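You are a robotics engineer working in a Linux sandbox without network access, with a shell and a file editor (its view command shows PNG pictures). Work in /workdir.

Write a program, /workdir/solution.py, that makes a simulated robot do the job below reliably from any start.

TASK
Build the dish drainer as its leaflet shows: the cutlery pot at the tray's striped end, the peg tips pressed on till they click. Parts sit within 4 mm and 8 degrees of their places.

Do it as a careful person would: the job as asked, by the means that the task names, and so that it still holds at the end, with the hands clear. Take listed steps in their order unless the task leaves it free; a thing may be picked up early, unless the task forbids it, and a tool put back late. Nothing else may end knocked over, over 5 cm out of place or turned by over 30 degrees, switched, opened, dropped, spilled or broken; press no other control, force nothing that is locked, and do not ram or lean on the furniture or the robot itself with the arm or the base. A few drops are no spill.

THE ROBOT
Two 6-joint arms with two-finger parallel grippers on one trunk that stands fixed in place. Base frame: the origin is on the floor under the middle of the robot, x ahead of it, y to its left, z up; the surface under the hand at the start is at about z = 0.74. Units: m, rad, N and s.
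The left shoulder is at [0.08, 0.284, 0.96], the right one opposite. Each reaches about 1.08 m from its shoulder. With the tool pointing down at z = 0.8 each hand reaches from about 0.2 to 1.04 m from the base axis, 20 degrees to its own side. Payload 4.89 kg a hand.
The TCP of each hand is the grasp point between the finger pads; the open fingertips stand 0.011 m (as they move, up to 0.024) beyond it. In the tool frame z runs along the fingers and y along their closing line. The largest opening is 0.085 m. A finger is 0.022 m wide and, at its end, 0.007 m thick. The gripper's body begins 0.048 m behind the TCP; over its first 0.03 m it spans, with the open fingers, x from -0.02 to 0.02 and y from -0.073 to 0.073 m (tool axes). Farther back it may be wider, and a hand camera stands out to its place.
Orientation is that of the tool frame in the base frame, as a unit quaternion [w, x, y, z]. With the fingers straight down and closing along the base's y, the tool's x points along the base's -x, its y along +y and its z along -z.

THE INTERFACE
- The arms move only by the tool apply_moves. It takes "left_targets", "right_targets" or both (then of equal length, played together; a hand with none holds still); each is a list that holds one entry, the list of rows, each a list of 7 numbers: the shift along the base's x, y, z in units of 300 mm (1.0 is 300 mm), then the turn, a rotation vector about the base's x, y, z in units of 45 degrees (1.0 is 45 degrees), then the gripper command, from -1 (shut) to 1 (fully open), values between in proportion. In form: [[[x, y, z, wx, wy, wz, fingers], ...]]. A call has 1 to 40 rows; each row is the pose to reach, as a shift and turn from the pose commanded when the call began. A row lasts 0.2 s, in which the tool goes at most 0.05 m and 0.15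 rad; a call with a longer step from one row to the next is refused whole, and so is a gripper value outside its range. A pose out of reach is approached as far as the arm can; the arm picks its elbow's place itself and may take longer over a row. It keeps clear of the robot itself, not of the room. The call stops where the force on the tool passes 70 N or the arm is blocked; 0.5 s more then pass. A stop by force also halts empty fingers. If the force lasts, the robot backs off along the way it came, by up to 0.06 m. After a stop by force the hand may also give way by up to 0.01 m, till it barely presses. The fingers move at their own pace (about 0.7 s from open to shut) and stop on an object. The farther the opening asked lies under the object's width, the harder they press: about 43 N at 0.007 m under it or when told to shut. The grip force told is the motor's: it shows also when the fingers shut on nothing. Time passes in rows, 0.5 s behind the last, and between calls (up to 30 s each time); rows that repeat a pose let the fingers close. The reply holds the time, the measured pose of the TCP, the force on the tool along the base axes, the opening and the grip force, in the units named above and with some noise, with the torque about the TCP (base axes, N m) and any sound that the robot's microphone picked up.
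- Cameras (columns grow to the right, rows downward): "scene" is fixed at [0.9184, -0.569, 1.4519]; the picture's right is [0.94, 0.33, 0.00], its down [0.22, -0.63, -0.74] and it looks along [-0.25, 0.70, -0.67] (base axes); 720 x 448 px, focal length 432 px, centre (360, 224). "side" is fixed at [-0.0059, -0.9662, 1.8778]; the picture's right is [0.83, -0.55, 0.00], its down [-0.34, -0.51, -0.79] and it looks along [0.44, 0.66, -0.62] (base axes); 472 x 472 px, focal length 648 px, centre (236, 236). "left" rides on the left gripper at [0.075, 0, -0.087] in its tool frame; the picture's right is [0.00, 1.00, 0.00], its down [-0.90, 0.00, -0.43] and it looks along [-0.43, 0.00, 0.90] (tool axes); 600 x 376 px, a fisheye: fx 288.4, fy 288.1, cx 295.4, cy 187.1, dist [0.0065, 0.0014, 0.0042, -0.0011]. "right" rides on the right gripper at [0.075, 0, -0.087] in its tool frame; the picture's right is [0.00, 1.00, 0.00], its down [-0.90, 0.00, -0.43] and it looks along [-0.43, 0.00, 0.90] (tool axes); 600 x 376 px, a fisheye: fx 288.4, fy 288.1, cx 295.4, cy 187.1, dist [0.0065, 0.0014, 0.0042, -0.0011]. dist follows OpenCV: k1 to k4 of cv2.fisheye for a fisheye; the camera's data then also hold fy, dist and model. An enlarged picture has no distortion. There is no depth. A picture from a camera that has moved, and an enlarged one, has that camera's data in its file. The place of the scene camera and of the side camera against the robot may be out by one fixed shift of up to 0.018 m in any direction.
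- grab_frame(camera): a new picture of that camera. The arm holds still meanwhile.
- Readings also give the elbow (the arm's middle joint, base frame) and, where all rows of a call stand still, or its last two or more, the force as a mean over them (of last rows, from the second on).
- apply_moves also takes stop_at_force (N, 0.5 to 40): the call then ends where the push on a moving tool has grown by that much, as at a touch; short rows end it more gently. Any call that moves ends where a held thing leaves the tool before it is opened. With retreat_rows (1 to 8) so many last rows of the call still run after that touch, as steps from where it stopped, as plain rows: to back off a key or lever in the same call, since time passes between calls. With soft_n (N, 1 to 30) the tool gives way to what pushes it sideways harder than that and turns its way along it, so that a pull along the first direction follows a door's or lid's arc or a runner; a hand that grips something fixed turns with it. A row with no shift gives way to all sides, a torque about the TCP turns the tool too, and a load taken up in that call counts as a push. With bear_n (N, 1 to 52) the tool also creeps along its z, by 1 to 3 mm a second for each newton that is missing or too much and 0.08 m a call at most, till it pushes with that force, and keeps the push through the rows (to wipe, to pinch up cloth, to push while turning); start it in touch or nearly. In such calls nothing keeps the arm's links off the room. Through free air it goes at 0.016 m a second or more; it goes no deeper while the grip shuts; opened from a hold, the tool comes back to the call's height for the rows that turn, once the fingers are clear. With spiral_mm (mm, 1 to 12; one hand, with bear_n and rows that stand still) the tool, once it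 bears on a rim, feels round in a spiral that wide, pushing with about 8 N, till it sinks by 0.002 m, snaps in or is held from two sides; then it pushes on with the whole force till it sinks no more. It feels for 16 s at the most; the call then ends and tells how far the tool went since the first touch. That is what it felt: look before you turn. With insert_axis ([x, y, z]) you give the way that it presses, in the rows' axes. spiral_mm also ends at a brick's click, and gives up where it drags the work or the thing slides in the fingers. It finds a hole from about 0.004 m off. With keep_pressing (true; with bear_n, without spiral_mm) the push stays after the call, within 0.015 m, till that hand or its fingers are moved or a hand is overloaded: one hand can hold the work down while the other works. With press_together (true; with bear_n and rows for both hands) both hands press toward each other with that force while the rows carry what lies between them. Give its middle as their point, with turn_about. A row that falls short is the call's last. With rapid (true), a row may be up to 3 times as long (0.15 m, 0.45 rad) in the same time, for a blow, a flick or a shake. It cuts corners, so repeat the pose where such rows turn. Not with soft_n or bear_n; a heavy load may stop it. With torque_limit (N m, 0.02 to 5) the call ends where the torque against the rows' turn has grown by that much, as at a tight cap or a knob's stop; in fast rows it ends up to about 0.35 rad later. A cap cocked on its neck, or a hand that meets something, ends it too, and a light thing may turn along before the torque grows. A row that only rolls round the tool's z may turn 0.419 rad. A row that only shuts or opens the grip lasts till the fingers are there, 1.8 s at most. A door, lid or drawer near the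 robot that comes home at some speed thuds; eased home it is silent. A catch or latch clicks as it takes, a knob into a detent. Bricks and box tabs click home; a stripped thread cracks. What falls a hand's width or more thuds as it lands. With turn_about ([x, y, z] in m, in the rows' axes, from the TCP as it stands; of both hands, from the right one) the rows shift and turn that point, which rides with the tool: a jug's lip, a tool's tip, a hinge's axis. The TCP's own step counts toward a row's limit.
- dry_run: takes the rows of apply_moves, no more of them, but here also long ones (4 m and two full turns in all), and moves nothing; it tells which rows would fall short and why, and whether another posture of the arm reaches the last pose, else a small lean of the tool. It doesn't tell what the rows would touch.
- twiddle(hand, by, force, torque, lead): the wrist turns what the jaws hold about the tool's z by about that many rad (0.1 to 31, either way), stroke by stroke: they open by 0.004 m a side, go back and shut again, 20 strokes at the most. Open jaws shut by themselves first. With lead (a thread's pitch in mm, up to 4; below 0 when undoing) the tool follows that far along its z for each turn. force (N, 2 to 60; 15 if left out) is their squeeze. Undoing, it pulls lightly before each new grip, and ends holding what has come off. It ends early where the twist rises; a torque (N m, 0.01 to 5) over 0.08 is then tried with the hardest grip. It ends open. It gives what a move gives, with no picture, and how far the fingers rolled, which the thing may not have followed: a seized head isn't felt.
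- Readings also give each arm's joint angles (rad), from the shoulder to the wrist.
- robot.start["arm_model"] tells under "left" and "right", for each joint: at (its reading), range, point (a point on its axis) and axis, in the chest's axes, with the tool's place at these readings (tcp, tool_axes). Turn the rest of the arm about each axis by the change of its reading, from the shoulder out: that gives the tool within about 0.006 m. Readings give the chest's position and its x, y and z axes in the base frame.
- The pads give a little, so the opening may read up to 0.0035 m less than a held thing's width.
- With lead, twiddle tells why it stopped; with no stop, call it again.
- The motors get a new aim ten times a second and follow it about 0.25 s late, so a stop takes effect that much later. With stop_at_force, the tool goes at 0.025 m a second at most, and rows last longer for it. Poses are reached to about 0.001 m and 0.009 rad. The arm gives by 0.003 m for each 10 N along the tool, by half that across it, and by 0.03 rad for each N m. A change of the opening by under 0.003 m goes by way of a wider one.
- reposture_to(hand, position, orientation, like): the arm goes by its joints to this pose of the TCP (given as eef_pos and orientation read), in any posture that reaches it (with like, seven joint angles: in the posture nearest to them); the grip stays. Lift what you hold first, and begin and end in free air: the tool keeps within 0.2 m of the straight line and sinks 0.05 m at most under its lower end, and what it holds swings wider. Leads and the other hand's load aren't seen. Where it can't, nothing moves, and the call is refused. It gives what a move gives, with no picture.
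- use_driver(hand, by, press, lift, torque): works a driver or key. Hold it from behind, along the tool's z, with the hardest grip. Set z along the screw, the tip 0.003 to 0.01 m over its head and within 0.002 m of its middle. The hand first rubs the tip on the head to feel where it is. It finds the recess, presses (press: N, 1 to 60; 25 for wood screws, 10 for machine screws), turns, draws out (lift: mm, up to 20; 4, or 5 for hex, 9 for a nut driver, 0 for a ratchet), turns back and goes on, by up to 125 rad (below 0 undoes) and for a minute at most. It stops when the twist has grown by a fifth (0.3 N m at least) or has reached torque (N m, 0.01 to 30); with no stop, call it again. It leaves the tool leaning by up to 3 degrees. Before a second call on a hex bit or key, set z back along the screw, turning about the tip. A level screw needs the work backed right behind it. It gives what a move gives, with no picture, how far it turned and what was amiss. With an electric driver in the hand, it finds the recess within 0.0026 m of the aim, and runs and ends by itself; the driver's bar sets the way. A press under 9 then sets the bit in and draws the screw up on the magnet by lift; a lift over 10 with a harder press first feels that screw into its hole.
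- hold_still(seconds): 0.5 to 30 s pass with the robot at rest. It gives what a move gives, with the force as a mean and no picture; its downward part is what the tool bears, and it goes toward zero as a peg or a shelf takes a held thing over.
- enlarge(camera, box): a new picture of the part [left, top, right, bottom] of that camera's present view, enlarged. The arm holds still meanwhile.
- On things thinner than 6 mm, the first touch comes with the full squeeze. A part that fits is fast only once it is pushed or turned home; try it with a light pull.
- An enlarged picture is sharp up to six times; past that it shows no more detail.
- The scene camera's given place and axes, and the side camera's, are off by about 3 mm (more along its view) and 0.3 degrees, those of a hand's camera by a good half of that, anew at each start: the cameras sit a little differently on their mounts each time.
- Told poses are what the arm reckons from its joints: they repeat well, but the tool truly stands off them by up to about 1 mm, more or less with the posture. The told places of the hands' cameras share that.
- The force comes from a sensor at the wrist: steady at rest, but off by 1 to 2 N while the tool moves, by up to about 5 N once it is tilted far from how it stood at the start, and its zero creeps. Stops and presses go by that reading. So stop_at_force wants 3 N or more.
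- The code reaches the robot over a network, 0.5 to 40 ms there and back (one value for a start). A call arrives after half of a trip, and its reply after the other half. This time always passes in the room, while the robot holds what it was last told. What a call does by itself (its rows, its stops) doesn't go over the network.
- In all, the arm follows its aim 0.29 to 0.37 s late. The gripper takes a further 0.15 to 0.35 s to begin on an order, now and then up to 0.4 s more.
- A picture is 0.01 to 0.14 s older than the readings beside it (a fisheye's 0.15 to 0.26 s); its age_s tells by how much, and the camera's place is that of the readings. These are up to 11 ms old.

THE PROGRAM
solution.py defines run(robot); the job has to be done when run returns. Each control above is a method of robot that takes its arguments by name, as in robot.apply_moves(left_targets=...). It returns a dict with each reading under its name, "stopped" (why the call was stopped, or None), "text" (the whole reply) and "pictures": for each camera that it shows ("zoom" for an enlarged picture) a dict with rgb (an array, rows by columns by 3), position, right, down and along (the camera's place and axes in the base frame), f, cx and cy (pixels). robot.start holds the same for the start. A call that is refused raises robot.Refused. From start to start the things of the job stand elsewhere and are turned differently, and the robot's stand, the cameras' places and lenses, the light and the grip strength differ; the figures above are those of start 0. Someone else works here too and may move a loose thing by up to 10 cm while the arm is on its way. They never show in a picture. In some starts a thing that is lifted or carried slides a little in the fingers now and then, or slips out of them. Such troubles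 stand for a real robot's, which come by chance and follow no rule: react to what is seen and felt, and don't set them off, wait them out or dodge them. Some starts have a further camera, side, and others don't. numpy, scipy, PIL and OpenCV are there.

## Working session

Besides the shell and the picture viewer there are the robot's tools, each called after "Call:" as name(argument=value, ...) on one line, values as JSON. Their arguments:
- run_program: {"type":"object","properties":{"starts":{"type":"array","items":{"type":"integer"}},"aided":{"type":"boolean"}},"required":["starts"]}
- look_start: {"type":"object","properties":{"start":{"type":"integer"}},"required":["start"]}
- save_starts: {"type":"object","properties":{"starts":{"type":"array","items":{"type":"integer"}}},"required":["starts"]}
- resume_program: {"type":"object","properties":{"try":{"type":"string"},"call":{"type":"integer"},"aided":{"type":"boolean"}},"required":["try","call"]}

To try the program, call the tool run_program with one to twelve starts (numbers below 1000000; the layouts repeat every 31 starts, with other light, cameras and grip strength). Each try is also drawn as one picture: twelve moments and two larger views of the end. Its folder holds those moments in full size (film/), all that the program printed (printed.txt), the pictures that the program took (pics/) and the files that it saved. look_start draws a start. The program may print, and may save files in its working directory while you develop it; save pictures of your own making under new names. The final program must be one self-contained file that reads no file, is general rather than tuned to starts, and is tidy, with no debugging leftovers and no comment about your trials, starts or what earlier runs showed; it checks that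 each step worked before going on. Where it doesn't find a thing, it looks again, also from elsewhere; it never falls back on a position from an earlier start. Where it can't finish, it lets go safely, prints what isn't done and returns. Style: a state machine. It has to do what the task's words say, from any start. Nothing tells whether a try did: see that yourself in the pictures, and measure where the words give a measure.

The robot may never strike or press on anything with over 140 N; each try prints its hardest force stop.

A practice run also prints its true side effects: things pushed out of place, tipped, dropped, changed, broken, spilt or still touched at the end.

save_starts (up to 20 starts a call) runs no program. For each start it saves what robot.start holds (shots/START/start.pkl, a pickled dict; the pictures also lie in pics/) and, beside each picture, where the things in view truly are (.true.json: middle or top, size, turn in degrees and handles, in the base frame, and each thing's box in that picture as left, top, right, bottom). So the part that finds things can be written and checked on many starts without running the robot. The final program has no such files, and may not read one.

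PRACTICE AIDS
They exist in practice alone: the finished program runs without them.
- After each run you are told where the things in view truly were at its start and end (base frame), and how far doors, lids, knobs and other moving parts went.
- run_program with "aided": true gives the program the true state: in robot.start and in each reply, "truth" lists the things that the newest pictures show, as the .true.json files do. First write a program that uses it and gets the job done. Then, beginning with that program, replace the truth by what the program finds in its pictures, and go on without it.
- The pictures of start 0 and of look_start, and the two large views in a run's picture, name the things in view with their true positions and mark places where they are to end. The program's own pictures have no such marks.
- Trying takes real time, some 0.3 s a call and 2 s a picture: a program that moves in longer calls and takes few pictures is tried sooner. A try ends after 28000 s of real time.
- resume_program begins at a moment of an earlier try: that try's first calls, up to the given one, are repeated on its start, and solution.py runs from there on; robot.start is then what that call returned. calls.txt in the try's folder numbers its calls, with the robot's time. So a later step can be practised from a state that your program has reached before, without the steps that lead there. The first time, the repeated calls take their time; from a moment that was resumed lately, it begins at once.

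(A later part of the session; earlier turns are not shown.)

```bash
cd /workdir; cat src/30_vision.py src/60_finding.py src/90_debug.py
```

```text
# -------------------------------------------------------------------------------------- vision

Fit = namedtuple("Fit", "motion share seen")


def camera_frame(picture):
    axes = Rotation.from_matrix(np.column_stack([picture[k] for k in ("right", "down", "along")]))
    return pose(picture["position"], axes.as_rotvec())


def project(lens, points):
    """The pixel (column, row) of each point, which is given in the camera's axes."""
    x, y, z = np.moveaxis(points.astype(np.float32), -1, 0)
    if lens.get("model") == "fisheye":
        off_axis = np.hypot(x, y) + 1e-9
        t = np.arctan2(off_axis, z)
        k, tt = [float(v) for v in lens["dist"]], t * t
        scale = t * (1 + tt * (k[0] + tt * (k[1] + tt * (k[2] + tt * k[3])))) / off_axis
    else:
        scale = 1 / np.maximum(z, 1e-3)
    return (lens["cx"] - 0.5 + lens["f"] * scale * x, lens["cy"] - 0.5 + lens.get("fy", lens["f"]) * scale * y)


class View:
    """A picture with its camera's frame, and the part of it that the fingers leave free."""

    def __init__(self, picture, frame, covers=()):
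        self.lens, self.frame, self.eye = picture, frame, frame[:3, 3]
        self.rgb = picture["rgb"].astype(np.float32)
        self.contrast = self.rgb @ np.float32([[0.33, 1, 0.5], [0.34, -1, 0.5], [0.33, 0, -1]])
        blind = np.zeros(self.rgb.shape[:2], np.uint8)
        for cover in covers:
            outline = np.clip(np.column_stack(self.pixels(cover)), -9000, 9000).astype(np.int32)
            cv2.fillConvexPoly(blind, cv2.convexHull(outline), 1)
        if picture.get("model") == "fisheye":
            blind[cv2.blur(self.rgb, (3, 3)).max(2) < 8] = 1
        blind[[0, -1]] = blind[:, [0, -1]] = 1
        self.free = cv2.dilate(blind, np.ones((7, 7), np.uint8)) == 0
        self.maps = {}

    def pixels(self, points):
        return project(self.lens, (points - self.eye) @ self.frame[:3, :3])

    def pixel_size(self, points):
        return norm(points - self.eye, axis=-1) / self.lens["f"]

    def read(self, image, u, v):
        """The values of a map of this picture, of whatever size, at these pixels."""
        (rows, columns), (height, width) = image.shape[:2], self.free.shape
        return image[np.clip((v + 0.5) * (rows / height), 0, rows - 1).astype(np.int32),
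                     np.clip((u + 0.5) * (columns / width), 0, columns - 1).astype(np.int32)]

    def colour_map(self, colour):
        """How much each pixel is of this colour, with the table taken for grey."""
        if colour not in self.maps:
            r, g, b = np.moveaxis(np.log(cv2.GaussianBlur(self.rgb, (0, 0), 0.8) + 8), 2, 0)
            red, yellow = r - g, g - b
            grey = (np.hypot(red, yellow) < 0.2) & (g > 4.4)
            if grey.mean() > 0.03:
                red, yellow, g = red - np.median(red[grey]), yellow - np.median(yellow[grey]), g - np.median(g[grey])
            hue, chroma = np.arctan2(yellow, red) / DEG, np.hypot(red, yellow)
            wood = ramp(chroma, 0.1, 0.2) * ramp(hue, 5, 15) * ramp(hue, 92, 80)
            self.maps.update(wood=wood, light=wood * ramp(hue, 45, 54), dark=wood * ramp(hue, 56, 48),
                             teal=ramp(-red, 0.1, 0.22), white=ramp(chroma, 0.25, 0.15) * ramp(g, 0, 0.2))
        return self.maps[colour]

    def edge_map(self, shrink):
        """Edges of the shrunken picture as complex numbers: strength, and twice the direction."""
        if shrink not in self.maps:
            small = cv2.resize(self.contrast, None, fx=1 / shrink, fy=1 / shrink, interpolation=cv2.INTER_AREA)
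            down, right = np.gradient(cv2.GaussianBlur(small, (0, 0), 0.7), axis=(0, 1))
            parts = np.dstack([(down ** 2 - right ** 2).sum(2), (-2 * down * right).sum(2)])
            parts = cv2.GaussianBlur(parts / ((down ** 2 + right ** 2).sum(2)[..., None] + 36), (0, 0), 1.0)
            self.maps[shrink] = parts[..., 0] + 1j * parts[..., 1]
        return self.maps[shrink]


def blend(views, points, value, unseen):
    """A value at each point, as the mean over the views that show it; near views count most."""
    total, weights = unseen * 1e-3, 1e-3
    for view in views:
        u, v = view.pixels(points)
        weight = view.read(view.free, u, v) / ((points - view.eye) ** 2).sum(-1) ** 3
        total, weights = total + weight * value(view, u, v), weights + weight
    return total / weights


def colour_at(views, points, colour, rises, unseen=0.5):
    """How much of a colour shows at each point, or at the best of these heights above it."""
    def amount(view, u, v):
        return view.read(view.colour_map(colour), u, v)
    return np.max([blend(views, points + rise * Z, amount, unseen) for rise in rises], 0)


def outline(body, eye):
    """The edge points that a body shows to the eye: places, directions along and across them."""
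    edges = body.shape.edges
    points = apply(body.frame, edges[:, :3])
    along, face_a, face_b = (rotate(body.frame, edges[:, i:i + 3]) for i in (3, 6, 9))
    radius, crease = edges[:, 12], edges[:, 13] > 0
    to_eye = unit(eye - points)
    across = unit(np.cross(along, to_eye))
    bulge = across * radius[:, None]
    points = points + bulge
    sees_a, sees_b = dot(face_a, to_eye) > 0.04, dot(face_b, to_eye) > 0.04
    on_arc = np.minimum(dot(bulge, face_a), dot(bulge, face_b)) >= -0.05 * abs(radius)
    shown = np.where(radius != 0, on_arc, np.where(crease, sees_a | sees_b, sees_a ^ sees_b))
    shown &= abs(dot(along, to_eye)) < 0.985
    if not body.shape.round:
        shown &= ~body.hides(points, eye, -0.6 * MM)
    return points[shown], along[shown], across[shown]


def visible_edges(view, bodies, others=()):
    """The outlines of the bodies, as far as they are in the picture and nothing hides them."""
    outlines = [outline(body, view.eye) for body in bodies]
    owner = np.concatenate([np.full(len(points), i) for i, (points, _, _) in enumerate(outlines)])
    points, along, across = (np.concatenate(column) for column in zip(*outlines))
    shown = view.read(view.free, *view.pixels(points))
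    for i, body in enumerate([*bodies, *(other for other in others if other not in bodies)]):
        exposed = shown & (owner != i)
        shown[exposed] = ~body.hides(points[exposed], view.eye, 0.5 * MM)
    return points[shown], along[shown], across[shown]


def nearby_edges(view, points, along, across, reach):
    """Offsets across each model edge at which the picture has an edge, and the edges' strengths."""
    step = np.maximum(0.6 * view.pixel_size(points), reach / 14)
    ticks = np.arange(-18, 19)
    line = points[:, None] + (ticks * step[:, None])[..., None] * across[:, None]
    profile = 0
    for side in (-2, -1, 0, 1, 2):
        u, v = view.pixels(line + (side * step)[:, None, None] * along[:, None])
        profile = profile + cv2.remap(view.contrast, np.float32(u), np.float32(v), cv2.INTER_LINEAR) / 5
    slope = norm(np.gradient(cv2.GaussianBlur(profile, (7, 1), 1.0), axis=1), axis=2)
    before, here, after = slope[:, :-2], slope[:, 1:-1], slope[:, 2:]
    peak = (here > before) & (here >= after) & view.read(view.free, u, v)[:, 1:-1]
    fraction = np.clip(0.5 * (before - after) / np.minimum(before + after - 2 * here, -1e-6), -0.5, 0.5)
    faint = np.maximum(2.0, 0.2 * here.max(1, keepdims=True))
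    return (ticks[1:-1] + fraction) * step[:, None], peak * here ** 2 / (here ** 2 + faint ** 2)


def fit(views, bodies, loose, others=(), axes=None, reaches=(4 * MM, 2 * MM, 1 * MM)):
    """The common motion that lays the bodies' edges on those of the pictures.

    loose tells how far they may be off: three shifts along and three turns about the axes of a
    frame. The result also has the share of the edge points that found an edge, and their number.
    """
    axes = pose(bodies[0].centre) if axes is None else axes
    stiffness, moved, motion = np.diag(1 / np.square(loose)), np.zeros(6), np.eye(4)
    for reach in reaches:
        about, found = apply(motion, axes[:3, 3]), []
        for view in views:
            points, along, across = visible_edges(view, [body.moved(motion) for body in bodies],
                                                  [other for other in others if other not in bodies])
            if len(points):
                lever = np.hstack([across @ axes[:3, :3], np.cross(points - about, across) @ axes[:3, :3]])
                found.append((lever, view.pixel_size(points), *nearby_edges(view, points, along, across, reach)))
        if not found:
            return Fit(motion, 0.0, 0)
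        lever, pixel, offsets, strengths = (np.concatenate(column) for column in zip(*found))
        rows, step = np.arange(len(lever)), np.zeros(6)
        for narrowing in (0.7, 0.55, 0.4, 0.3, 0.25, 0.2):
            width = np.maximum(narrowing * reach, 0.8 * pixel)
            appeal = strengths * np.exp(-0.5 * ((offsets - (lever @ step)[:, None]) / width[:, None]) ** 2)
            best = appeal.argmax(1)
            weighted = lever.T * appeal[rows, best] / (0.3 * MM + pixel) ** 2
            step = np.linalg.solve(weighted @ lever + stiffness, weighted @ offsets[rows, best] - stiffness @ moved)
        motion = shifted(turned(motion, rotate(axes, step[3:]), about), rotate(axes, step[:3]))
        moved += step
    near = abs(offsets[rows, best] - lever @ step) < 0.25 * MM + pixel
    return Fit(motion, np.average(near & (strengths[rows, best] > 0.4), weights=pixel ** -3), len(rows))


def best_fit(views, bodies, starts, loose, others=(), **options):
    """The best of the fits that begin with each of several motions."""
    others = [other for other in others if other not in bodies]
    best = Fit(np.eye(4), 0.0, 0)
    for start in starts:
        found = fit(views, [body.moved(start) for body in bodies], loose, others, **options)
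        if found.share > best.share and found.seen > 20:
            best = found._replace(motion=found.motion @ start)
    return best


def looseness(shifts, turns):
    return np.r_[np.multiply(shifts, MM), np.multiply(turns, DEG)]


ON_TABLE = looseness((10, 10, 0.3), (0.005, 0.005, 8))
TUMBLED = looseness((5, 5, 2), (2.5, 2.5, 8))
IN_SEAT = looseness((1, 1, 0.2), (0.01, 0.01, 1))
IN_HOLE = looseness((0.2, 0.2, 0.2), (1, 1, 0.01))
IN_SOCKET = looseness((0.5, 0.5, 0.2), (2.5, 2.5, 0.01))
IN_HAND = looseness((4, 0.2, 4), (0.2, 4, 0.2))
SWUNG = looseness((4, 1, 4), (3, 4, 0.5))
BETWEEN_VIEWS = looseness((0.5, 0.5, 0.5), (0.01, 0.01, 0.01))


def edge_scores(views, body, motions, tolerance):
    """For each motion of a body, how well its outline from above falls on edges of the pictures."""
    points, along, _ = outline(body, body.centre + 9 * Z)
    some = np.linspace(0, len(points) - 1, 64).astype(int)
    places = apply(motions, body.centre[None])
    shrink = {view: max(1, int(tolerance / view.pixel_size(places).min())) for view in views}
    scores = []
    for chunk in np.array_split(motions, len(motions) // 2000 + 1):
        def agreement(view, u, v):
            u2, v2 = view.pixels(apply(chunk, points[some] + along[some] * MM))
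            way = (u2 - u) + 1j * (v2 - v) + 1e-9
            return (view.read(view.edge_map(shrink[view]), u, v) * way.conj() / way).real
        scores.append(blend(views, apply(chunk, points[some]), agreement, 0.15).mean(1))
    return np.concatenate(scores)


def coloured_motions(views, body, places, rises, others):
    """The motions, each to one of the places, after which a body lies where its colour shows."""
    marks, colour = apply(body.frame, body.shape.coloured), body.shape.colour
    pivot = marks[0] * (1, 1, 0)
    places = places[colour_at(views, places + marks[0] - pivot, colour, rises, 0) > 0.45]
    for other in others:
        places = places[other.distance(places + marks[0] - pivot + rises[-1] * Z) > 0]
    radius = norm((body.skin - pivot)[:, :2], axis=1).max()
    count = 1 if body.shape.round and abs(body.frame[2, 2]) > 0.9 else int(radius / MM)
    turns = pose(turn=np.outer(np.arange(count) * 2 * np.pi / count, Z)) @ pose(-pivot)
    at, turn = np.indices((len(places), count), np.int32).reshape(2, -1)
    missing = np.zeros(len(at))
    for i, mark in enumerate(apply(turns, marks).swapaxes(0, 1)):
        missing += 1 - colour_at(views, places[at] + mark[turn], colour, rises)
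        kept = missing < 0.4 + 0.25 * (i + 1)
        at, turn, missing = at[kept], turn[kept], missing[kept]
    best = np.argsort(missing)[:12000 * len(rises)]
    return pose(places[at[best]]) @ turns[turn[best]] if len(best) else np.zeros((0, 4, 4))
# ------------------------------------------------------------------------------ finding things

RECOGNISED, CERTAIN = 0.6, 0.85
FAR_TO_NEAR = (6 * MM, 3 * MM, 1.5 * MM, 1 * MM)


def table_edge(views, start, along, outward):
    """The first point, going outward from the start, on a long straight edge of the table, or None."""
    edge = Shape("table edge")
    edge.line(-along / MM, along / MM, Z, Z, 5)
    edge.box((-1, 1), (-1, 1), (-3, -1))
    places = start + np.outer(np.arange(0, 0.42, 2 * MM), outward)
    scores = edge_scores(views, Body(edge, np.eye(4)), pose(places), 2 * MM)
    first = np.argmax(scores > 0.72 * scores.max())
    return places[first + scores[first:first + 4].argmax()] if scores.max() > 0.3 else None


def find_surroundings(room, views):
    """Find the wall, the table's front edge and the leaflets. Tell whether the first two showed."""
    wall = table_edge(views, np.array([0.76, 0.48, room.level]), 0.3 * X, Y)
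    front = table_edge(views, np.array([0.6, 0.05, room.level]), 0.45 * Y, -X)
    if wall is None or front is None:
        return False
    room.wall, room.front = wall[1], front[0]
    board = Body(LEAFLET, np.eye(4))
    places = grid(np.array([room.front + 0.62, -0.2, room.level]), 0.1, 0.6, 0.012)
    frames = np.vstack([pose(places, turn * Z) for turn in span(12 * DEG, 3 * DEG)])
    scores = edge_scores([view for view in views if view.eye[0] > 0.45], board, frames, 9 * MM)
    while scores.max() > 0.35:
        frame = frames[scores.argmax()]
        room.bodies.append(board.moved(frame))
        scores[abs(frames[:, 1, 3] - frame[1, 3]) < LEAFLET.size[1]] = 0
    return True


def settled(relief, body, motions):
    """The motions, each with the tilt and the rise by which a body comes to rest on the relief."""
    low, high = body.skin.min(0), body.skin.max(0)
    inset = np.minimum((high - low) / 2, 5 * MM) * (1, 1, 0)
    sole = box_points(np.array([low + inset, np.r_[high[:2], low[2]] - inset]), 8 * MM)
    sole = np.unique(sole, axis=0)
    pitch, roll = (Y, X) if (high - low) @ (X - Y) > 0 else (X, Y)
    slopes = np.arcsin(np.minimum(np.array([5, 10, 16, 24, 32, 42, 54, 66]) * MM / max(high - low), 0.9))
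    tilts = [0 * Z, *np.outer(np.r_[slopes, -slopes], pitch), *np.outer([0.2, -0.2, 0.45, -0.45], roll)]
    tilts = np.array([turned(np.eye(4), tilt, body.centre) for tilt in tilts])
    rested = []
    for chunk in np.array_split(motions, len(motions) // 2000 + 1):
        soles = (apply(chunk, apply(tilt, sole)) for tilt in tilts)
< truncated lines 282-283 >
...one]).argmin(0)
        rested.append(pose(np.outer(np.choose(best, rises), Z)) @ chunk @ tilts[best])
    return np.concatenate(rested)


def merits(views, body, motions, tolerance):
    """For each motion of a body, how well it suits the colours and the edges of the pictures."""
    marks = apply(motions, apply(body.frame, body.shape.coloured))
    return 0.5 * colour_at(views, marks, body.shape.colour, [0]).mean(1) + edge_scores(views, body, motions, tolerance)


def best_motions(views, body, motions, count):
    """The motions of most merit, all unlike."""
    if not len(motions):
        return []
    scores, ends, chosen = merits(views, body, motions, 3.2 * MM), apply(motions, body.skin[[0, -1]]), []
    while len(chosen) < count and scores.max() > 0.45:
        best = scores.argmax()
        chosen.append(motions[best])
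        scores[norm(ends - ends[best], axis=2).max(1) < 14 * MM] = 0
    return chosen


def colour_round(views, shape, centres):
    """How much of a part's colour shows just beyond its reach from each centre."""
    ring = rotate(pose(turn=np.outer(np.arange(8) * 45 * DEG, Z)), 0.65 * norm(shape.size) * X)
    return colour_at(views, centres[:, None] + ring, shape.colour, [0]).mean(1)


def standing_frames(room, views, shape, places):
    """Likely frames of a part that stands upright on the table."""
    body = Body(shape, np.eye(4))
    return best_motions(views, body, coloured_motions(views, body, places, [0], room.bodies), 10)


def lying_frames(room, views, shape, places):
    """Likely frames of a part that lies on any of its faces, on the table or on other things."""
    frames, relief = [], room.relief()
    for body in (Body(shape, rest) for rest in shape.rests):
        motions = coloured_motions(views, body, places, np.arange(0, 0.06, 0.012), room.bodies)
        if len(motions):
            frames += [motion @ body.frame for motion in best_motions(views, body, settled(relief, body, motions), 24)]
    return frames


def coloured_spots(room, views, shape, places):
    """The free points over these places at which several views show a patch of a part's colour."""
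    spots = np.vstack([places[::3] + height * Z for height in np.arange(0, 0.15, 5 * MM)])
    spots = spots[colour_at(views, spots, shape.colour, [0], 0) > 0.6]
    spots = spots[sum(colour_at([view], spots, shape.colour, [0], 0) for view in views) > 1.5]
    spots = spots[colour_round(views, shape, spots) < 0.55]
    for other in room.bodies:
        spots = spots[other.distance(spots) > 0.04 * (other.shape is LEAFLET)]
    hidden = sum(np.any([other.hides(spots, view.eye, 0) for other in room.bodies], 0) for view in views)
    return spots[hidden < len(views) - 1]


def propped_frames(room, views, shape, places):
    """Likely frames of a part that leans or hangs at any angle, by a random search that closes in."""
    spots, frames = coloured_spots(room, views, shape, places), []
    for body in [Body(shape, rest) for rest in shape.rests if len(spots)]:
        def ranked(motions, tolerance):
            lowest = apply(motions @ body.frame, shape.corners)[..., 2].min(1)
            merit = sum(merits([view], body, motions, tolerance) for view in views)
            return motions[np.argsort(2 * ramp(room.level - lowest, tolerance, 0.03) - merit)]

        pool = (pose(DICE.choice(spots, 80000), np.outer(DICE.uniform(-np.pi, np.pi, 80000), Z))
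                @ pose(turn=DICE.normal(0, 0.7, (80000, 3)) * (1, 1, 0)) @ pose(-body.centre))
        pool = ranked(pool, 7 * MM)[:3000]
        for _ in range(6):
            near = norm(apply(pool - pool[0], body.centre[None])[:, 0], axis=1) < 0.04
            motions, pool = pool[near], pool[~near | near.all()]
            for spread in (6 * MM, 5 * MM, 4 * MM, 3 * MM, 2 * MM):
                shifts, turns = DICE.normal(0, spread / 2, (2, 3000, 3))
                jolts = pose(body.centre + shifts, 4 * turns / norm(shape.size)) @ pose(-body.centre)
                motions = ranked(DICE.choice(motions[:60], 3000) @ jolts, spread)
            frames += list(motions[[0, 20]] @ body.frame)
    return frames


def sightings(room, views, body, frames, loose):
    """The frames near these, the likeliest first, in which a lost body shows with all that rides on it."""
    fits = [best_fit(views, room.group(body), [frame @ inv(body.frame)], loose, room.bodies,
                     reaches=(6 * MM, 3 * MM, 2 * MM)) for frame in frames]
    fits = [found for found in fits if found.share > (0.9 if room.taken(body.moved(found.motion)) else RECOGNISED)]
    return [found.motion @ body.frame for found in sorted(fits, key=lambda found: 8 / found.seen - found.share)]


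def beyond_doubt(views, bodies, motion, others):
    """Whether edges and colour show the bodies after a motion, granting each view a small error."""
    others = [other for other in others if other not in bodies]
    bodies = [body.moved(motion) for body in bodies]
    fits = [fit([view], bodies, BETWEEN_VIEWS, others, reaches=(1.5 * MM, 1 * MM)) for view in views]
    share = sum(found.share * found.seen for found in fits) / (sum(found.seen for found in fits) + 5)
    body = bodies[0]
    colour = colour_at(views, apply(body.frame, body.shape.coloured), body.shape.colour, [0]).mean()
    return share + 0.25 * max(0, colour - colour_round(views, body.shape, body.centre[None])[0]) > CERTAIN


def track(room, views, bodies, loose, axes=None):
    """Fit bodies that are about where they were. Return the fit, or None if they do not show."""
    axes = pose(bodies[0].centre) if axes is None else axes
    half_turn = [turned(np.eye(4), np.pi * Z, bodies[0].centre)] * (bodies[0].shape is RAIL and loose is ON_TABLE)
    found = best_fit(views, bodies, [np.eye(4), *half_turn], loose, room.bodies, axes=axes,
                     reaches=(2 * MM, 1.5 * MM, 1 * MM))
    nudges = [size * loose * way for way in np.eye(6) if loose @ way > (2 * DEG if way[3:].any() else 3 * MM)
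              for size in (-0.5, 0.5, -1, 1, -2, 2)]
    for good_enough, tries in ((0.92, [np.zeros(6)]), (0.75, nudges)):
        if found.share < good_enough:
            starts = [axes @ pose(nudge[:3], nudge[3:]) @ inv(axes) for nudge in tries] + half_turn
            other = best_fit(views, bodies, starts, loose, room.bodies, axes=axes, reaches=FAR_TO_NEAR)
            if other.share > found.share + 0.05 and other.share * other.seen > 0.9 * found.share * found.seen:
                found = other
    return found if found.share > RECOGNISED else None


def tell_ends(room, views, divider):
    """Turn the frame of a loose divider end for end if its corners show it to lie that way."""
    def misfit(view, corner):
        others = [other for other in room.bodies if other is not divider]
        corner = corner.moved(fit([view], [corner], BETWEEN_VIEWS, others, reaches=(1.5 * MM, 1 * MM)).motion)
        edges = visible_edges(view, [corner], others)
        if len(edges[0]) < 25:
            return np.nan
        offsets, strengths = nearby_edges(view, *edges, 1 * MM)
        return np.where(strengths > 0.4, abs(offsets), 1).min(1).clip(0, 0.6 * MM).mean()

    other_way = divider.frame @ DIVIDER.flip(Y)
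    gains = [misfit(view, Body(corner, divider.frame)) - misfit(view, Body(opposite, other_way))
             for view in views for corner, opposite in zip(DIVIDER_CORNERS, DIVIDER_CORNERS[::-1])]
    if np.nansum(gains) > 0.05 * MM:
        divider.frame = other_way


def gone(room, views, body):
    """Whether near pictures show the place where a body was, and not the body."""
    views = [view for view in views if norm(body.centre - view.eye) < 0.42]
    whole = sum(len(outline(body, view.eye)[0]) for view in views)
    found = fit(views, [body], room.leeway(body), room.bodies, reaches=(5 * MM, 3 * MM, 2 * MM))
    return found.seen > 0.5 * whole and found.share < 0.5
# ======================================================================== DEBUG (dev builds only)
import sys, pickle, time, traceback, builtins
np.set_printoptions(precision=1, suppress=True, linewidth=200)
_LOG = open("log.txt", "w"); _N = [0]; _J = []; _OUT = []
def log(*a): builtins.print(*a, file=_LOG, flush=True)
def print(*a): log("PRINT", *a); _OUT.append(" ".join(map(str, a))[:110])
def _show(f): return "%s r%s" % (f[:3, 3] * 1000, Rotation.from_matrix(f[:3, :3]).as_euler("ZYX") / DEG)
def _overlay(view, bodies, others):
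    im = view.lens["rgb"][:, :, ::-1].copy()
    p, a, c = visible_edges(view, bodies, others)
    if len(p):
        o, s = nearby_edges(view, p, a, c, 1 * MM); ok = ((abs(o) < 0.25 * MM + view.pixel_size(p)[:, None]) & (s > 0.4)).any(1)
        for u, v, k in zip(*view.pixels(p), ok): cv2.circle(im, (int(u * 16), int(v * 16)), 12, (255, 0, 0) if k else (0, 0, 255), -1, cv2.LINE_AA, 4)
    return im
def _pack(bs): return [(b.shape.name, b.frame.copy()) for b in bs]
_vi = View.__init__
def _view_init(self, picture, frame, covers=()):
    _vi(self, picture, frame, covers); _N[0] += 1; self.n = _N[0]
    pickle.dump(({k: (cv2.imencode(".png", v)[1] if k == "rgb" else v) for k, v in picture.items()}, frame, [np.float32(c) for c in covers]), open("v%03d.pkl" % self.n, "wb"))
View.__init__ = _view_init
_track = track; _T = []
def track(room, views, bodies, loose, *a, **k):
    r = _track(room, views, bodies, loose, *a, **k); b = bodies[0]
    _T.append(([v.n for v in views], _pack(bodies), _pack([o for o in room.bodies if o not in bodies]), loose, a, r and tuple(r), _J[0].robot.truth))
    pickle.dump(_T, open("tracks.pkl", "wb"))
    log("   track#%d v%d %s(%d)" % (len(_T) - 1, views[-1].n, b.shape.name, len(bodies)), r and "share %.2f n%d d%s t%s -> %s" % (r.share, r.seen, (b.moved(r.motion).centre - b.centre) * 1000, turn_between(np.eye(4), r.motion) / DEG, _show(r.motion @ b.frame)))
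    return r
_sightings = sightings; _S = []
def sightings(room, views, body, frames, loose):
    t = time.time(); r = _sightings(room, views, body, frames, loose)
    _S.append(([v.n for v in views], _pack(room.group(body)), _pack(room.bodies), (room.level, room.wall, room.front), len(views), loose is TUMBLED, r, _J[0].robot.truth)); pickle.dump(_S, open("sightings.pkl", "wb"))
    log("   find#%d v%d" % (len(_S) - 1, views[-1].n), body.shape.name, len(r), r and _show(r[0]), "%.1fs" % (time.time() - t)); return r
_gone = gone
def gone(room, views, body):
    vs = [view for view in views if norm(body.centre - view.eye) < 0.42]; whole = sum(len(outline(body, view.eye)[0]) for view in vs)
    f = fit(vs, [body], room.leeway(body), room.bodies, reaches=(5 * MM, 3 * MM, 2 * MM)); r = _gone(room, views, body)
    if r or len(views) > 1 or (f.seen > 0.5 * whole and f.share < 0.7): log("   gone v%d" % views[-1].n, body.shape.name, r, "%.2f %d/%d" % (f.share, f.seen, whole))
    return r
_best_fit = best_fit
def best_fit(views, bodies, starts, loose, others=(), **k):
    r = _best_fit(views, bodies, starts, loose, others, **k); who = sys._getframe(1).f_code.co_name
    if who in ("confirm", "locate_load"):
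        _T.append(([v.n for v in views], _pack(bodies), _pack([o for o in others if o not in bodies]), loose, (), tuple(r), _J[0].robot.truth)); pickle.dump(_T, open("tracks.pkl", "wb"))
        log("   %s#%d v%d %s starts %d share %.2f n%d" % (who, len(_T) - 1, views[-1].n, bodies[0].shape.name, len(starts), r.share, r.seen), _show(r.motion @ bodies[0].frame))
    if who == "calibrate": log("   calibrate %.2f" % r.share, _show(r.motion))
    return r
class _Robot:
    def __init__(s, r): s.r = r; s.start = r.start; s.Refused = r.Refused; s.n = 0; s.truth = None; s.t = {}
    def __getattr__(s, name):
        def call(**k):
            t = time.time(); o = getattr(s.r, name)(**k); s.n += 1; s.t[name] = s.t.get(name, 0) + time.time() - t
            if name != "apply_moves": s.truth = o.get("truth")
            if name == "apply_moves":
                h = "left" if "left_targets" in k else "right"
                extra = [l for l in o["text"].split("\n") if not l.startswith(("left_", "right_", "chest", "time", "left joints", "right joints"))]
                log("     c%d t%.0f %s n%d" % (s.n, o["time"], h[0], len(k[h + "_targets"][0])), " ".join("%s=%s" % (a[:6], b) for a, b in k.items() if "targets" not in a and "axis" not in a), np.array(o[h + "_eef_pos"]) * 1000, "F", np.array(o[h + "_ft_force"]), "w%.1f g%.0f" % (o[h + "_grip_width"] * 1000, o[h + "_gripper_force"]), *[e[:200] for e in extra])
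            return o
        return call
def _wrap(name):
    f = getattr(Job, name)
    def g(self):
        log(name.upper(), self.part.shape.name if self.part and name != "choose" else ""); t = time.time()
        r = f(self)
        if name == "choose" and r == self.approach:
            p = self.plan; log("   plan %s %s cost %.1f grip %s tilt %.0f %s %.1fs goal %s" % (self.part.shape.name, p.hand.name, p.cost, p.grip.centre * 1000, angle(p.pick[:3, 2], -Z) / DEG, self.errand.__name__, time.time() - t, _show(p.goal)))
        if name == "survey": log("   room", self.room.level, self.room.wall, self.room.front, *[_show(b.frame) for b in self.room.all(LEAFLET)])
        if name in ("check",): log("   OFF", _show(inv(self.seat.frame) @ self.part.frame))
        return r
    g.__name__ = name; setattr(Job, name, g)
_names = list(Job.__dict__)
for _n in _names[_names.index("get_ready"):]:
    if not _n.startswith("_"): _wrap(_n)
FORCE = {"bearer": 0.4, "divider": 1, "tip": 0.3}
_play = Hand.play; _D = {}; _rng = []
def _forced(self, tools, **k):
    n = self.load.shape.name if self.load else None
    if n in FORCE and not k:
        if not _rng: _rng.append(np.random.default_rng(int(abs(sum(self.robot.start["left_eef_pos"])) * 1e5) + int(self.lens["rgb"].mean() * 1000)))
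        if n not in _D: _D[n] = int(_rng[0].integers(5, 30)) if _rng[0].random() < FORCE[n] else 10 ** 9
        if _D[n] < len(tools):
            i = _D[n]; _D[n] = 10 ** 9; w = 2 * min(self.width + 0.012, 0.085) / WIDE_OPEN - 1; tools = [*tools[:i + 3], *[tools[min(i + 2, len(tools) - 1)]] * 2]
            rows = [np.r_[(t - self.tool)[:3, 3] / 0.3, turn_between(self.tool, t) / (45 * DEG), -1 if a < i else w].tolist() for a, t in enumerate(tools)]
            self.note(self.robot.apply_moves(**{self.name + "_targets": [rows]})); print("FORCED", n, i)
            return _play(self, [self.tool] * 5)
        _D[n] -= len(tools) - 3
    return _play(self, tools, **k)
Hand.play = _forced
def run(robot):
    t = time.time(); j = Job(_Robot(robot)); _J.append(j)
    try: j.run()
    except Exception: log(traceback.format_exc()); _OUT.append(traceback.format_exc()[-500:])
    builtins.print("\n".join([o[11:80] if o.startswith("Setback") else o[:50] for o in dict.fromkeys(_OUT) if "is built" not in o and "slipped" not in o][:7])); builtins.print("seated", sum(bool(s.part) for s in j.seats), "calls", j.robot.n, "%.0fs" % (time.time() - t), {k[:4]: round(v) for k, v in j.robot.t.items()})
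```

```bash
cd /workdir; grep -n "tip" runs/013_start8/log.txt | head -60; echo; awk '/^APPROACH tip/{c++} c>=1' runs/013_start8/log.txt | head -90 | cut -c1-200
```

```text
31:   find#7 v12 tip 2 [593.1 -89.2 739.6] r[ 0. -0. -0.] 0.7s
32:   find#8 v12 tip 1 [ 800.4 -247.3  739.8] r[ 0. -0.  0.] 0.8s
305:   plan tip right cost 0.1 grip [ 0.  0. 10.] tilt 0 carry 0.0s goal [636.6  67.9 880.9] r[0. 0. 0.]
306:APPROACH tip
308:   track#53 v81 tip(1) share 0.92 n184 d[-0.6 -0.5  0.2] t[-0.  0. -0.] -> [592.5 -89.7 739.8] r[-0. -0. -0.]
309:GRASP tip
314:CARRY tip
316:   track#54 v82 tip(1) share 0.96 n62 d[-0.2 -0.2  0.8] t[ 0. -0. -0.] -> [656.3  87.4 972.2] r[-0.3  0.1  0.1]
319:INSERT tip
327:CHECK tip
329:   track#58 v86 tip(1) share 0.99 n180 d[-0.1  0.1 -0. ] t[ 0.  0. -0.] -> [636.3  68.3 880.7] r[-0.  0.  0.]
332:   plan tip right cost 0.1 grip [ 0.  0. 10.] tilt 0 carry 0.0s goal [601.2 161.3 880.8] r[0. 0. 0.]
333:APPROACH tip
335:   track#59 v88 tip(1) share 0.94 n184 d[-1.  -0.2  0.1] t[-0.  0. -0.] -> [ 799.4 -247.6  739.9] r[-0. -0. -0.]
336:GRASP tip
341:CARRY tip
344:   track#60 v89 tip(1) None
345:   locate_load#61 v90 tip starts 192 share 0.52 n164 [592.9 175.9 911.7] r[-37.3  57.9 -63.8]
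346:PRINT Setback in carry: the tip does not show in the hand.
347:RECOVER tip
348:RESUME tip
349:CARRY tip
351:   track#62 v91 tip(1) None
352:   locate_load#63 v92 tip starts 192 share 0.50 n95 [564.9 166.5 976.5] r[ 0.2 20.8 -6.4]
353:PRINT Setback in carry: the tip does not show in the hand.
354:RECOVER tip
355:RESUME tip
356:CARRY tip
358:   track#64 v93 tip(1) None
359:   locate_load#65 v94 tip starts 192 share 0.58 n123 [629.1 196.3 898.3] r[-69.7 -62.  101.3]
360:PRINT Setback in carry: the tip does not show in the hand.
361:RECOVER tip
362:RESUME tip
363:CARRY tip
365:   track#66 v95 tip(1) None
366:   locate_load#67 v96 tip starts 192 share 0.46 n83 [574.5 196.3 916.5] r[  3.7 -19.4 -31.5]
367:PRINT Setback in carry: the tip does not show in the hand.
368:RECOVER tip
369:RESUME tip
370:CARRY tip
372:   track#68 v97 tip(1) None
373:   locate_load#69 v98 tip starts 192 share 0.75 n146 [642.6 142.7 939.6] r[-14.2  55.  -34.9]
374:PRINT Setback in carry: the tip does not show in the hand.
375:RECOVER tip
376:RESUME tip
377:CARRY tip
379:   track#70 v99 tip(1) None
380:   locate_load#71 v100 tip starts 192 share 0.59 n121 [588.  173.8 925.9] r[-23.1  48.8 -45.6]
381:PRINT Setback in carry: the tip does not show in the hand.
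382:RECOVER tip
383:RESUME tip
384:CARRY tip
386:   track#72 v101 tip(1) None
387:   locate_load#73 v102 tip starts 192 share 0.59 n120 [552.3 163.2 986.4] r[-22.6  51.  -45.9]
388:PRINT Setback in carry: the tip does not show in the hand.
389:RECOVER tip
390:RESUME tip
391:UNLOAD tip
393:   track#74 v103 tip(1) None
394:   locate_load#75 v104 tip starts 192 share 0.38 n94 [456.8 224.8 772.8] r[ -0.7 -16.    6.9]

APPROACH tip
     c229 t418 r n20  [593.3 -89.5 815.4] F [ 0.2 -0.1  0.1] w32.8 g0
   track#53 v81 tip(1) share 0.92 n184 d[-0.6 -0.5  0.2] t[-0.  0. -0.] -> [592.5 -89.7 739.8] r[-0. -0. -0.]
GRASP tip
     c232 t420 r n4  [592.3 -89.9 795.2] F [0.5 0.1 0.1] w32.8 g0
     c233 t422 r n8 stop_a=8 [592.5 -89.8 765.3] F [ 0.1 -0.3  0.2] w32.8 g0
     c234 t424 r n4  [592.5 -89.8 765.3] F [ 0.3  0.1 -0.1] w20.1 g21
     c235 t426 r n7  [592.4 -89.7 795. ] F [ 0.1  0.3 -0.7] w20.1 g20
CARRY tip
     c236 t430 r n15  [656.5  87.5 996.8] F [ 0.1  0.  -0.8] w20.1 g21
   track#54 v82 tip(1) share 0.96 n62 d[-0.2 -0.2  0.8] t[ 0. -0. -0.] -> [656.3  87.4 972.2] r[-0.3  0.1  0.1]
   track#55 v84 tray(6) share 0.90 n702 d[ 0.4 -0.1 -0.1] t[-0. -0. -0.] -> [577.5  98.2 740.8] r[21.2 -0.   0. ]
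   track#56 v84 long peg(1) share 0.98 n194 d[-0.1  0.1 -0. ] t[-0.1 -0.1 -0. ] -> [637.1  68.1 766.8] r[-0.1 -0.2  0.1]
INSERT tip
     c240 t432 r n7  [637.   68.6 937.2] F [0.5 0.1 0.1] w20.1 g21
     c241 t434 r n5 stop_a=7 [637.2  68.6 920.5] F [0.2 0.  0.1] w20.1 g21
     c242 t436 r n7 stop_a=7 [636.7  67.2 910. ] F [0.3 0.1 0.6] w20.1 g21
     c243 t437 r n3 stop_a=10 [637.4  68.6 905.1] F [ 0.3 -0.1  1.6] w20.1 g20
     c244 t439 r n4 bear_n=12 [637.5  68.4 903.5] F [ 0.1  0.1 11.1] w20.1 g21 heard: snap
     c245 t441 r n4  [637.5  68.4 903.6] F [ 0.1  0.2 -0.2] w33.7 g0
     c246 t443 r n6  [636.9  68.  947.7] F [ 0.9  0.1 -0.5] w33.7 g0
CHECK tip
   track#57 v86 tray(6) share 0.97 n554 d[-0.3  0.3 -0.1] t[ 0.  0. -0.] -> [577.2  98.5 740.8] r[21.2 -0.   0. ]
   track#58 v86 tip(1) share 0.99 n180 d[-0.1  0.1 -0. ] t[ 0.  0. -0.] -> [636.3  68.3 880.7] r[-0.  0.  0.]
   OFF [-0.1  0.1 -0. ] r[-0.  0.  0.]
CHOOSE 
   plan tip right cost 0.1 grip [ 0.  0. 10.] tilt 0 carry 0.0s goal [601.2 161.3 880.8] r[0. 0. 0.]
APPROACH tip
     c249 t448 r n22  [ 800.9 -247.2  815.3] F [ 0.1  0.6 -0.2] w33.7 g0
   track#59 v88 tip(1) share 0.94 n184 d[-1.  -0.2  0.1] t[-0.  0. -0.] -> [ 799.4 -247.6  739.9] r[-0. -0. -0.]
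GRASP tip
     c252 t450 r n4  [ 799.5 -247.5  795. ] F [ 0.2 -0.1  0.4] w33.7 g0
     c253 t452 r n8 stop_a=8 [ 798.9 -247.7  765.4] F [0.5 0.  0.1] w33.7 g0
     c254 t454 r n4  [ 798.9 -247.7  765.4] F [0.3 0.3 0. ] w20.1 g22
     c255 t456 r n7  [ 799.1 -247.7  795. ] F [ 0.6  0.1 -0.7] w20.1 g21
CARRY tip
     c256 t461 r n22  [600.6 181.9 960. ] F [ 0.2 -0.5 -0.3] w17.7 g13
     c257 t463 r n4  [601.8 180.6 937.1] F [ 0.2  0.1 -0.1] w17.7 g13
   track#60 v89 tip(1) None
   locate_load#61 v90 tip starts 192 share 0.52 n164 [592.9 175.9 911.7] r[-37.3  57.9 -63.8]
PRINT Setback in carry: the tip does not show in the hand.
RECOVER tip
RESUME tip
CARRY tip
     c260 t471 r n9  [565.9 171.8 997.1] F [-0.1  0.4 -0.5] w16.8 g13
   track#62 v91 tip(1) None
   locate_load#63 v92 tip starts 192 share 0.50 n95 [564.9 166.5 976.5] r[ 0.2 20.8 -6.4]
PRINT Setback in carry: the tip does not show in the hand.
RECOVER tip
RESUME tip
CARRY tip
     c263 t478 r n10  [616.4 191.  937. ] F [-0.1  0.2 -0.4] w16.8 g14
   track#64 v93 tip(1) None
   locate_load#65 v94 tip starts 192 share 0.58 n123 [629.1 196.3 898.3] r[-69.7 -62.  101.3]
PRINT Setback in carry: the tip does not show in the hand.
RECOVER tip
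RESUME tip
CARRY tip
     c266 t486 r n9  [571.4 196.5 937.7] F [ 0.4  0.5 -0.6] w16.8 g14
   track#66 v95 tip(1) None
   locate_load#67 v96 tip starts 192 share 0.46 n83 [574.5 196.3 916.5] r[  3.7 -19.4 -31.5]
PRINT Setback in carry: the tip does not show in the hand.
RECOVER tip
RESUME tip
CARRY tip
     c269 t493 r n10  [650.6 145.7 967.2] F [ 0.2  0.  -0.4] w16.3 g14
   track#68 v97 tip(1) None
   locate_load#69 v98 tip starts 192 share 0.75 n146 [642.6 142.7 939.6] r[-14.2  55.  -34.9]
PRINT Setback in carry: the tip does not show in the hand.
RECOVER tip
RESUME tip
CARRY tip
     c272 t501 r n9  [601.5 181.6 937. ] F [0.4 0.3 0. ] w16.0 g14
   track#70 v99 tip(1) None
   locate_load#71 v100 tip starts 192 share 0.59 n121 [588.  173.8 925.9] r[-23.1  48.8 -45.6]
PRINT Setback in carry: the tip does not show in the hand.
RECOVER tip
RESUME tip
CARRY tip
     c275 t509 r n9  [566.2 171.4 997.1] F [ 0.4  0.3 -0.6] w16.0 g14
   track#72 v101 tip(1) None
   locate_load#73 v102 tip starts 192 share 0.59 n120 [552.3 163.2 986.4] r[-22.6  51.  -45.9]
PRINT Setback in carry: the tip does not show in the hand.
RECOVER tip
RESUME tip
UNLOAD tip
     c278 t519 r n14  [452.1 219.8 799.3] F [ 0.2 -0.1 -0.2] w16.0 g14
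   track#74 v103 tip(1) None
   locate_load#75 v104 tip starts 192 share 0.38 n94 [456.8 224.8 772.8] r[ -0.7 -16.    6.9]
     c281 t526 r n8  [452.  220.7 789.9] F [0.4 0.  0.1] w16.0 g14
```

```bash
cd /workdir; sed -n '394,560p' runs/013_start8/log.txt | grep -v "^     c" | cut -c1-170 | head -120
```

```text
   locate_load#75 v104 tip starts 192 share 0.38 n94 [456.8 224.8 772.8] r[ -0.7 -16.    6.9]
   track#76 v106 tip(1) None
PRINT Setback in unload: the tip is not where it should be.
RECOVER tip
RESUME tip
SEARCH tip
   track#77 v109 tray(3) share 0.95 n1357 d[-0.  -0.5  0.4] t[-0.  -0.  -0.1] -> [577.2  98.  741.1] r[21. -0.  0.]
   track#78 v109 peg block(1) share 0.98 n173 d[-0.  -0.7  0.2] t[0.  0.  0.6] -> [ 753.3 -132.5  740. ] r[ 0.5 -0.   0. ]
   gone v109 tip False 0.65 272/272
   gone v109 tip False 0.47 55/252
   gone v109 tip False 0.00 0/0
   find#11 v109 tip 23 [460.5 216.9 751. ] r[ -40.    88.1 -175. ] 6.9s
CONFIRM tip
   confirm#79 v112 tip starts 9 share 0.93 n246 [460.4 217.3 750.3] r[109.9  89.6 -25.8]
RESUME tip
CHOOSE 
   plan tip right cost 6.5 grip [ 0.  0. 10.] tilt 30 carry 0.2s goal [601.3 160.7 881.1] r[0. 0. 0.]
APPROACH tip
   track#80 v114 tip(1) share 1.00 n112 d[-0.9  0.6  2.3] t[0.8 0.8 0.2] -> [459.5 218.  752.4] r[130.   88.5  -5.9]
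GRASP tip
CARRY tip
   track#81 v115 tip(1) share 1.00 n36 d[-4.  -1.  -1.4] t[ 0.2 -0.6  0. ] -> [567.7 174.3 910.8] r[-0.3 -0.5  0.1]
   track#82 v117 tray(6) share 0.96 n355 d[-0.8  0.1 -0.1] t[-0.   0.   0.2] -> [576.4  98.1 741.1] r[21.2 -0.   0. ]
   track#83 v117 long peg(1) share 0.99 n187 d[-0.4 -0.1 -0.1] t[ 0.1 -0.4 -0. ] -> [600.3 161.  767. ] r[-0.  -0.4  0.1]
INSERT tip
PRINT Setback in insert: the tip stopped +8 mm from its seat.
RECOVER tip
RESUME tip
CARRY tip
   track#84 v118 tip(1) share 0.90 n36 d[-4.1 -1.1 -0.5] t[-0.6  2.   0. ] -> [624.9 144.5 911.8] r[-0.2  2.  -0.2]
   track#85 v120 tray(6) share 1.00 n128 d[ 0.1 -0.3  0.1] t[-0.  -0.   0.2] -> [576.4  97.8 741.1] r[21.4 -0.   0. ]
   track#86 v120 long peg(1) share 0.98 n167 d[ 0.2  0.2 -0. ] t[-0.1  0.2 -0. ] -> [600.2 160.9 767. ] r[ 0.2 -0.2  0. ]
INSERT tip
PRINT Setback in insert: the tip stopped +8 mm from its seat.
RECOVER tip
RESUME tip
CARRY tip
   track#87 v121 tip(1) share 0.62 n82 d[-1.4 -0.4 -0.4] t[-0.5  1.9 -0. ] -> [598.2 160.  911.9] r[-0.2  2.  -0.7]
   track#88 v123 tray(6) share 0.99 n271 d[-0.8  0.2 -0.1] t[-0.   0.  -0.3] -> [575.6  97.9 741. ] r[21.1 -0.   0. ]
   track#89 v123 long peg(1) share 1.00 n176 d[-0.1 -0.  -0.1] t[ 0.1 -0.1  0. ] -> [599.7 160.9 766.8] r[-0.1 -0.3  0.1]
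INSERT tip
PRINT Setback in insert: the tip stopped +7 mm from its seat.
RECOVER tip
RESUME tip
CARRY tip
   track#90 v124 tip(1) share 0.74 n81 d[-1.7 -0.5 -0.6] t[-0.6  2.4  0. ] -> [581.3 130.  911.6] r[ 0.2  2.1 -0.6]
   track#91 v126 tray(6) share 0.99 n135 d[0.5 0.3 0.1] t[0.  0.  0.1] -> [576.2  98.3 741.1] r[21.2 -0.   0. ]
   track#92 v126 long peg(1) share 0.99 n178 d[ 0.1 -0.1 -0.1] t[0.1 0.1 0. ] -> [600.1 161.3 766.8] r[-0.  -0.2  0.2]
INSERT tip
PRINT Setback in insert: the tip stopped -19 mm from its seat.
RECOVER tip
RESUME tip
CARRY tip
   track#93 v127 tip(1) share 0.68 n85 d[8.7 2.4 4. ] t[-4.5 16.4  0. ] -> [620.7 192.7 916.4] r[-0.6 16.3 -4.5]
   track#94 v129 tray(6) share 0.93 n264 d[ 0.7 -0.5 -0.4] t[-0.   0.   0.3] -> [576.9  97.8 740.7] r[21.5  0.   0. ]
   track#95 v129 long peg(1) share 0.99 n147 d[0.3 0.4 0. ] t[-0.2  0.2 -0. ] -> [600.5 161.  766.5] r[ 0.2 -0.  -0.1]
UNLOAD tip
   track#96 v130 tip(1) share 0.67 n85 d[ 0.3  0.1 -0.6] t[-0.   0.2  0. ] -> [443.1 220.  783.4] r[-124.5   89.6 -124.6]
   track#97 v132 tip(1) share 0.83 n238 d[-0.3 -0.6  2.8] t[-0.  -1.4 -0.2] -> [442.2 219.4 752.8] r[-0.3 88.6 -0.2]
RESUME tip
CHOOSE 
   plan tip right cost 6.4 grip [ 0.  0. 10.] tilt 30 carry 0.1s goal [600.5 161.1 880.5] r[0. 0. 0.]
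APPROACH tip
   track#98 v134 tip(1) share 0.95 n152 d[1.1 0.8 0.3] t[-0.   1.8  0.4] -> [443.3 220.1 753.4] r[-179.3   89.5 -179.5]
GRASP tip
CARRY tip
   track#99 v135 tip(1) share 0.97 n37 d[-0.9 -0.5  0.1] t[-0.   0.1  0. ] -> [614.4 190.1 911.5] r[-0.2  0.2  0.1]
   track#100 v137 tray(6) share 0.98 n214 d[-0.3  0.1  0.1] t[-0.   0.  -0.2] -> [576.6  97.9 740.8] r[21.3  0.   0. ]
   track#101 v137 long peg(1) share 0.95 n173 d[ 0.1 -0.2 -0. ] t[0.2 0.1 0. ] -> [600.4 161.  766.6] r[0.1 0.1 0.1]
INSERT tip
CHECK tip
   track#102 v139 tray(6) share 0.96 n226 d[1.  0.5 0.1] t[-0.   0.  -0.2] -> [577.5  98.4 740.9] r[21.1  0.   0. ]
   track#103 v139 tip(1) share 0.79 n112 d[-1.9 -0.5 -1.1] t[ 0. -0.  0.] -> [599.9 160.7 879.6] r[-0.2 -0.   0. ]
   OFF [-1.9 -0.5 -1.1] r[-0.2 -0.   0. ]
CHOOSE 
   plan divider right cost 0.2 grip [ 0.  0. 88.] tilt 0 carry 0.4s goal [662.8 131.2 788.5] r[21.3  0.   0. ]
APPROACH divider
   track#104 v141 peg block(1) share 1.00 n169 d[-1.5  0.3  0.4] t[0.  0.  0.1] -> [ 751.9 -131.5  740.2] r[-0. -0.  0.]
   track#105 v141 divider(1) share 1.00 n190 d[-0.1  0.2  0. ] t[-0.3  0.1 -0. ] -> [ 856.7 -131.6  744.2] r[90.   0.3  0.1]
GRASP divider
CARRY divider
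PRINT FORCED divider 23
PRINT Setback in carry: the divider has slipped out of the fingers.
RECOVER divider
RESUME divider
SEARCH divider
   track#106 v144 tray(3) share 0.94 n178 d[-0.2  1.   0. ] t[-0.  -0.  -0.2] -> [577.3  99.4 740.9] r[20.9  0.   0. ]
   track#107 v144 peg block(1) share 0.91 n226 d[ 0.6 -0.4 -0.1] t[ 0. -0.  0.] -> [ 752.5 -131.9  740.1] r[ 0. -0.  0.]
   gone v144 divider False 0.84 287/406
```

```bash
cd /workdir/dev; cat tr.py; cat lib.py | head -60; python tr.py 013_start8 0.6 81 84 87 99 54
```

```text
# tr.py RUN scale idx[f]...  -> view/a.png ; suffix f = fisheye view
import sys;sys.path.insert(0,'/workdir/dev')
from lib import *
r=sys.argv[1];sc=float(sys.argv[2]);T=tracks(r);ims=[]
for a in sys.argv[3:]:
    if ':' in a:r,a=a.split(':');T=tracks(r)
    t=T[int(a.rstrip('f'))];v=vload(r,t[0][0 if a.endswith('f') else -1]);B=unpack(t[1]);O=unpack(t[2])
    if t[5]:B=[b.moved(t[5][0]) for b in B]
    im=overlay(v,B,O,sc);cv2.putText(im,r+':'+a,(4,16),0,0.55,(255,0,255),1);ims.append(im)
n=int(1850/(600*sc));stack([row(ims[i:i+n]) for i in range(0,len(ims),n)],'a')
import glob,sys
sys.path.insert(0,'/workdir/dev')
from common import load,truth,stack,row,ortho,ticks,plane
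import pickle,json
for _f in sorted(glob.glob('/workdir/src/[0-8]*.py')):exec(compile(open(_f).read(),_f,'exec'))
np.set_printoptions(precision=2,suppress=True,linewidth=170)
def overlay(view,bodies,others=(),scale=1):
    im=cv2.resize(view.lens['rgb'][:,:,::-1],None,fx=scale,fy=scale,interpolation=cv2.INTER_CUBIC if scale>=1 else cv2.INTER_AREA).copy()
    if not bodies:return im
    p,a,c=visible_edges(view,bodies,others)
    if not len(p):return im
    o,s=nearby_edges(view,p,a,c,1*MM);ok=((abs(o)<0.25*MM+view.pixel_size(p)[:,None])&(s>0.4)).any(1)
    for u,v,k in zip(*view.pixels(p),ok):cv2.circle(im,(int(((u+.5)*scale-.5)*16),int(((v+.5)*scale-.5)*16)),14,(255,0,0) if k else (0,0,255),-1,cv2.LINE_AA,4)
    return im
def resid(view,body,others=(),reach=1.5*MM):
    p,a,c=visible_edges(view,[body],others);o,s=nearby_edges(view,p,a,c,reach)
    b=(s*np.exp(-0.5*(o/(reach*.6))**2)).argmax(1);r=np.arange(len(p))
    return apply(inv(body.frame),p),rotate(inv(body.frame),c),o[r,b],s[r,b]
def true_bodies(things):
    out=[]
    for t in things:
        f=pose((*t['centre'][:2],t['foot_top_z'][0]),t['yaw']*DEG*Z);n=t['name']
        S={'enamel drainer tray':TRAY,'notched bearer':BEARER,'drilled rail':RAIL,'cutlery pot':POT,'peg tip':TIP,'short peg':SHORT_PEG,'long peg':LONG_PEG,'pot divider':DIVIDER}.get(n)
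        if S is None:continue
        if S is BEARER:f=f@pose(turn=np.pi/2*Z)
        if S is POT:f=f@pose((0.0165,0,0))
        if S is DIVIDER:out.append(Body(BLOCK,pose((t['centre'][0]-0.105,t['centre'][1],0.74))))
        out.append(Body(S,f))
    return out
def show(f):return f'{f[:3,3]*1000} rot {Rotation.from_matrix(f[:3,:3]).as_euler("ZYX")/DEG}'
SH={s.name:s for s in(TRAY,BEARER,RAIL,POT,TIP,DIVIDER,SHORT_PEG,LONG_PEG,BLOCK,LEAFLET)}
def rundir(r):return glob.glob(f'/workdir/runs/{r}')[0] if 'start' in r else sorted(glob.glob(f'/workdir/runs/*_start{r}'))[-1]
def vload(r,n):
    p,f,c=pickle.load(open(f'{rundir(r)}/v{n:03d}.pkl','rb'));p['rgb']=cv2.imdecode(p['rgb'],1);return View(p,f,c)
def unpack(l):return [Body(SH[n],f) for n,f in l]
def tracks(r):return pickle.load(open(rundir(r)+'/tracks.pkl','rb'))
def face(v,frame,o,ex,ey,hx,hy,res):
    xs=np.arange(-hx,hx+res/2,res);ys=np.arange(hy,-hy-res/2,-res);A,B=np.meshgrid(xs,ys)
    P=apply(frame,((np.array(o)+A.reshape(-1,1)*ex+B.reshape(-1,1)*ey)*MM));u,w=v.pixels(P)
    return ticks(cv2.remap(v.lens['rgb'],np.float32(u).reshape(A.shape),np.float32(w).reshape(A.shape),cv2.INTER_CUBIC)[:,:,::-1].copy(),hx*MM,hy*MM,res*MM,0.002,5)
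def tracked(r,i):
    t=tracks(r)[i];return vload(r,t[0][-1]),unpack(t[1])[0].moved(t[5][0])
```

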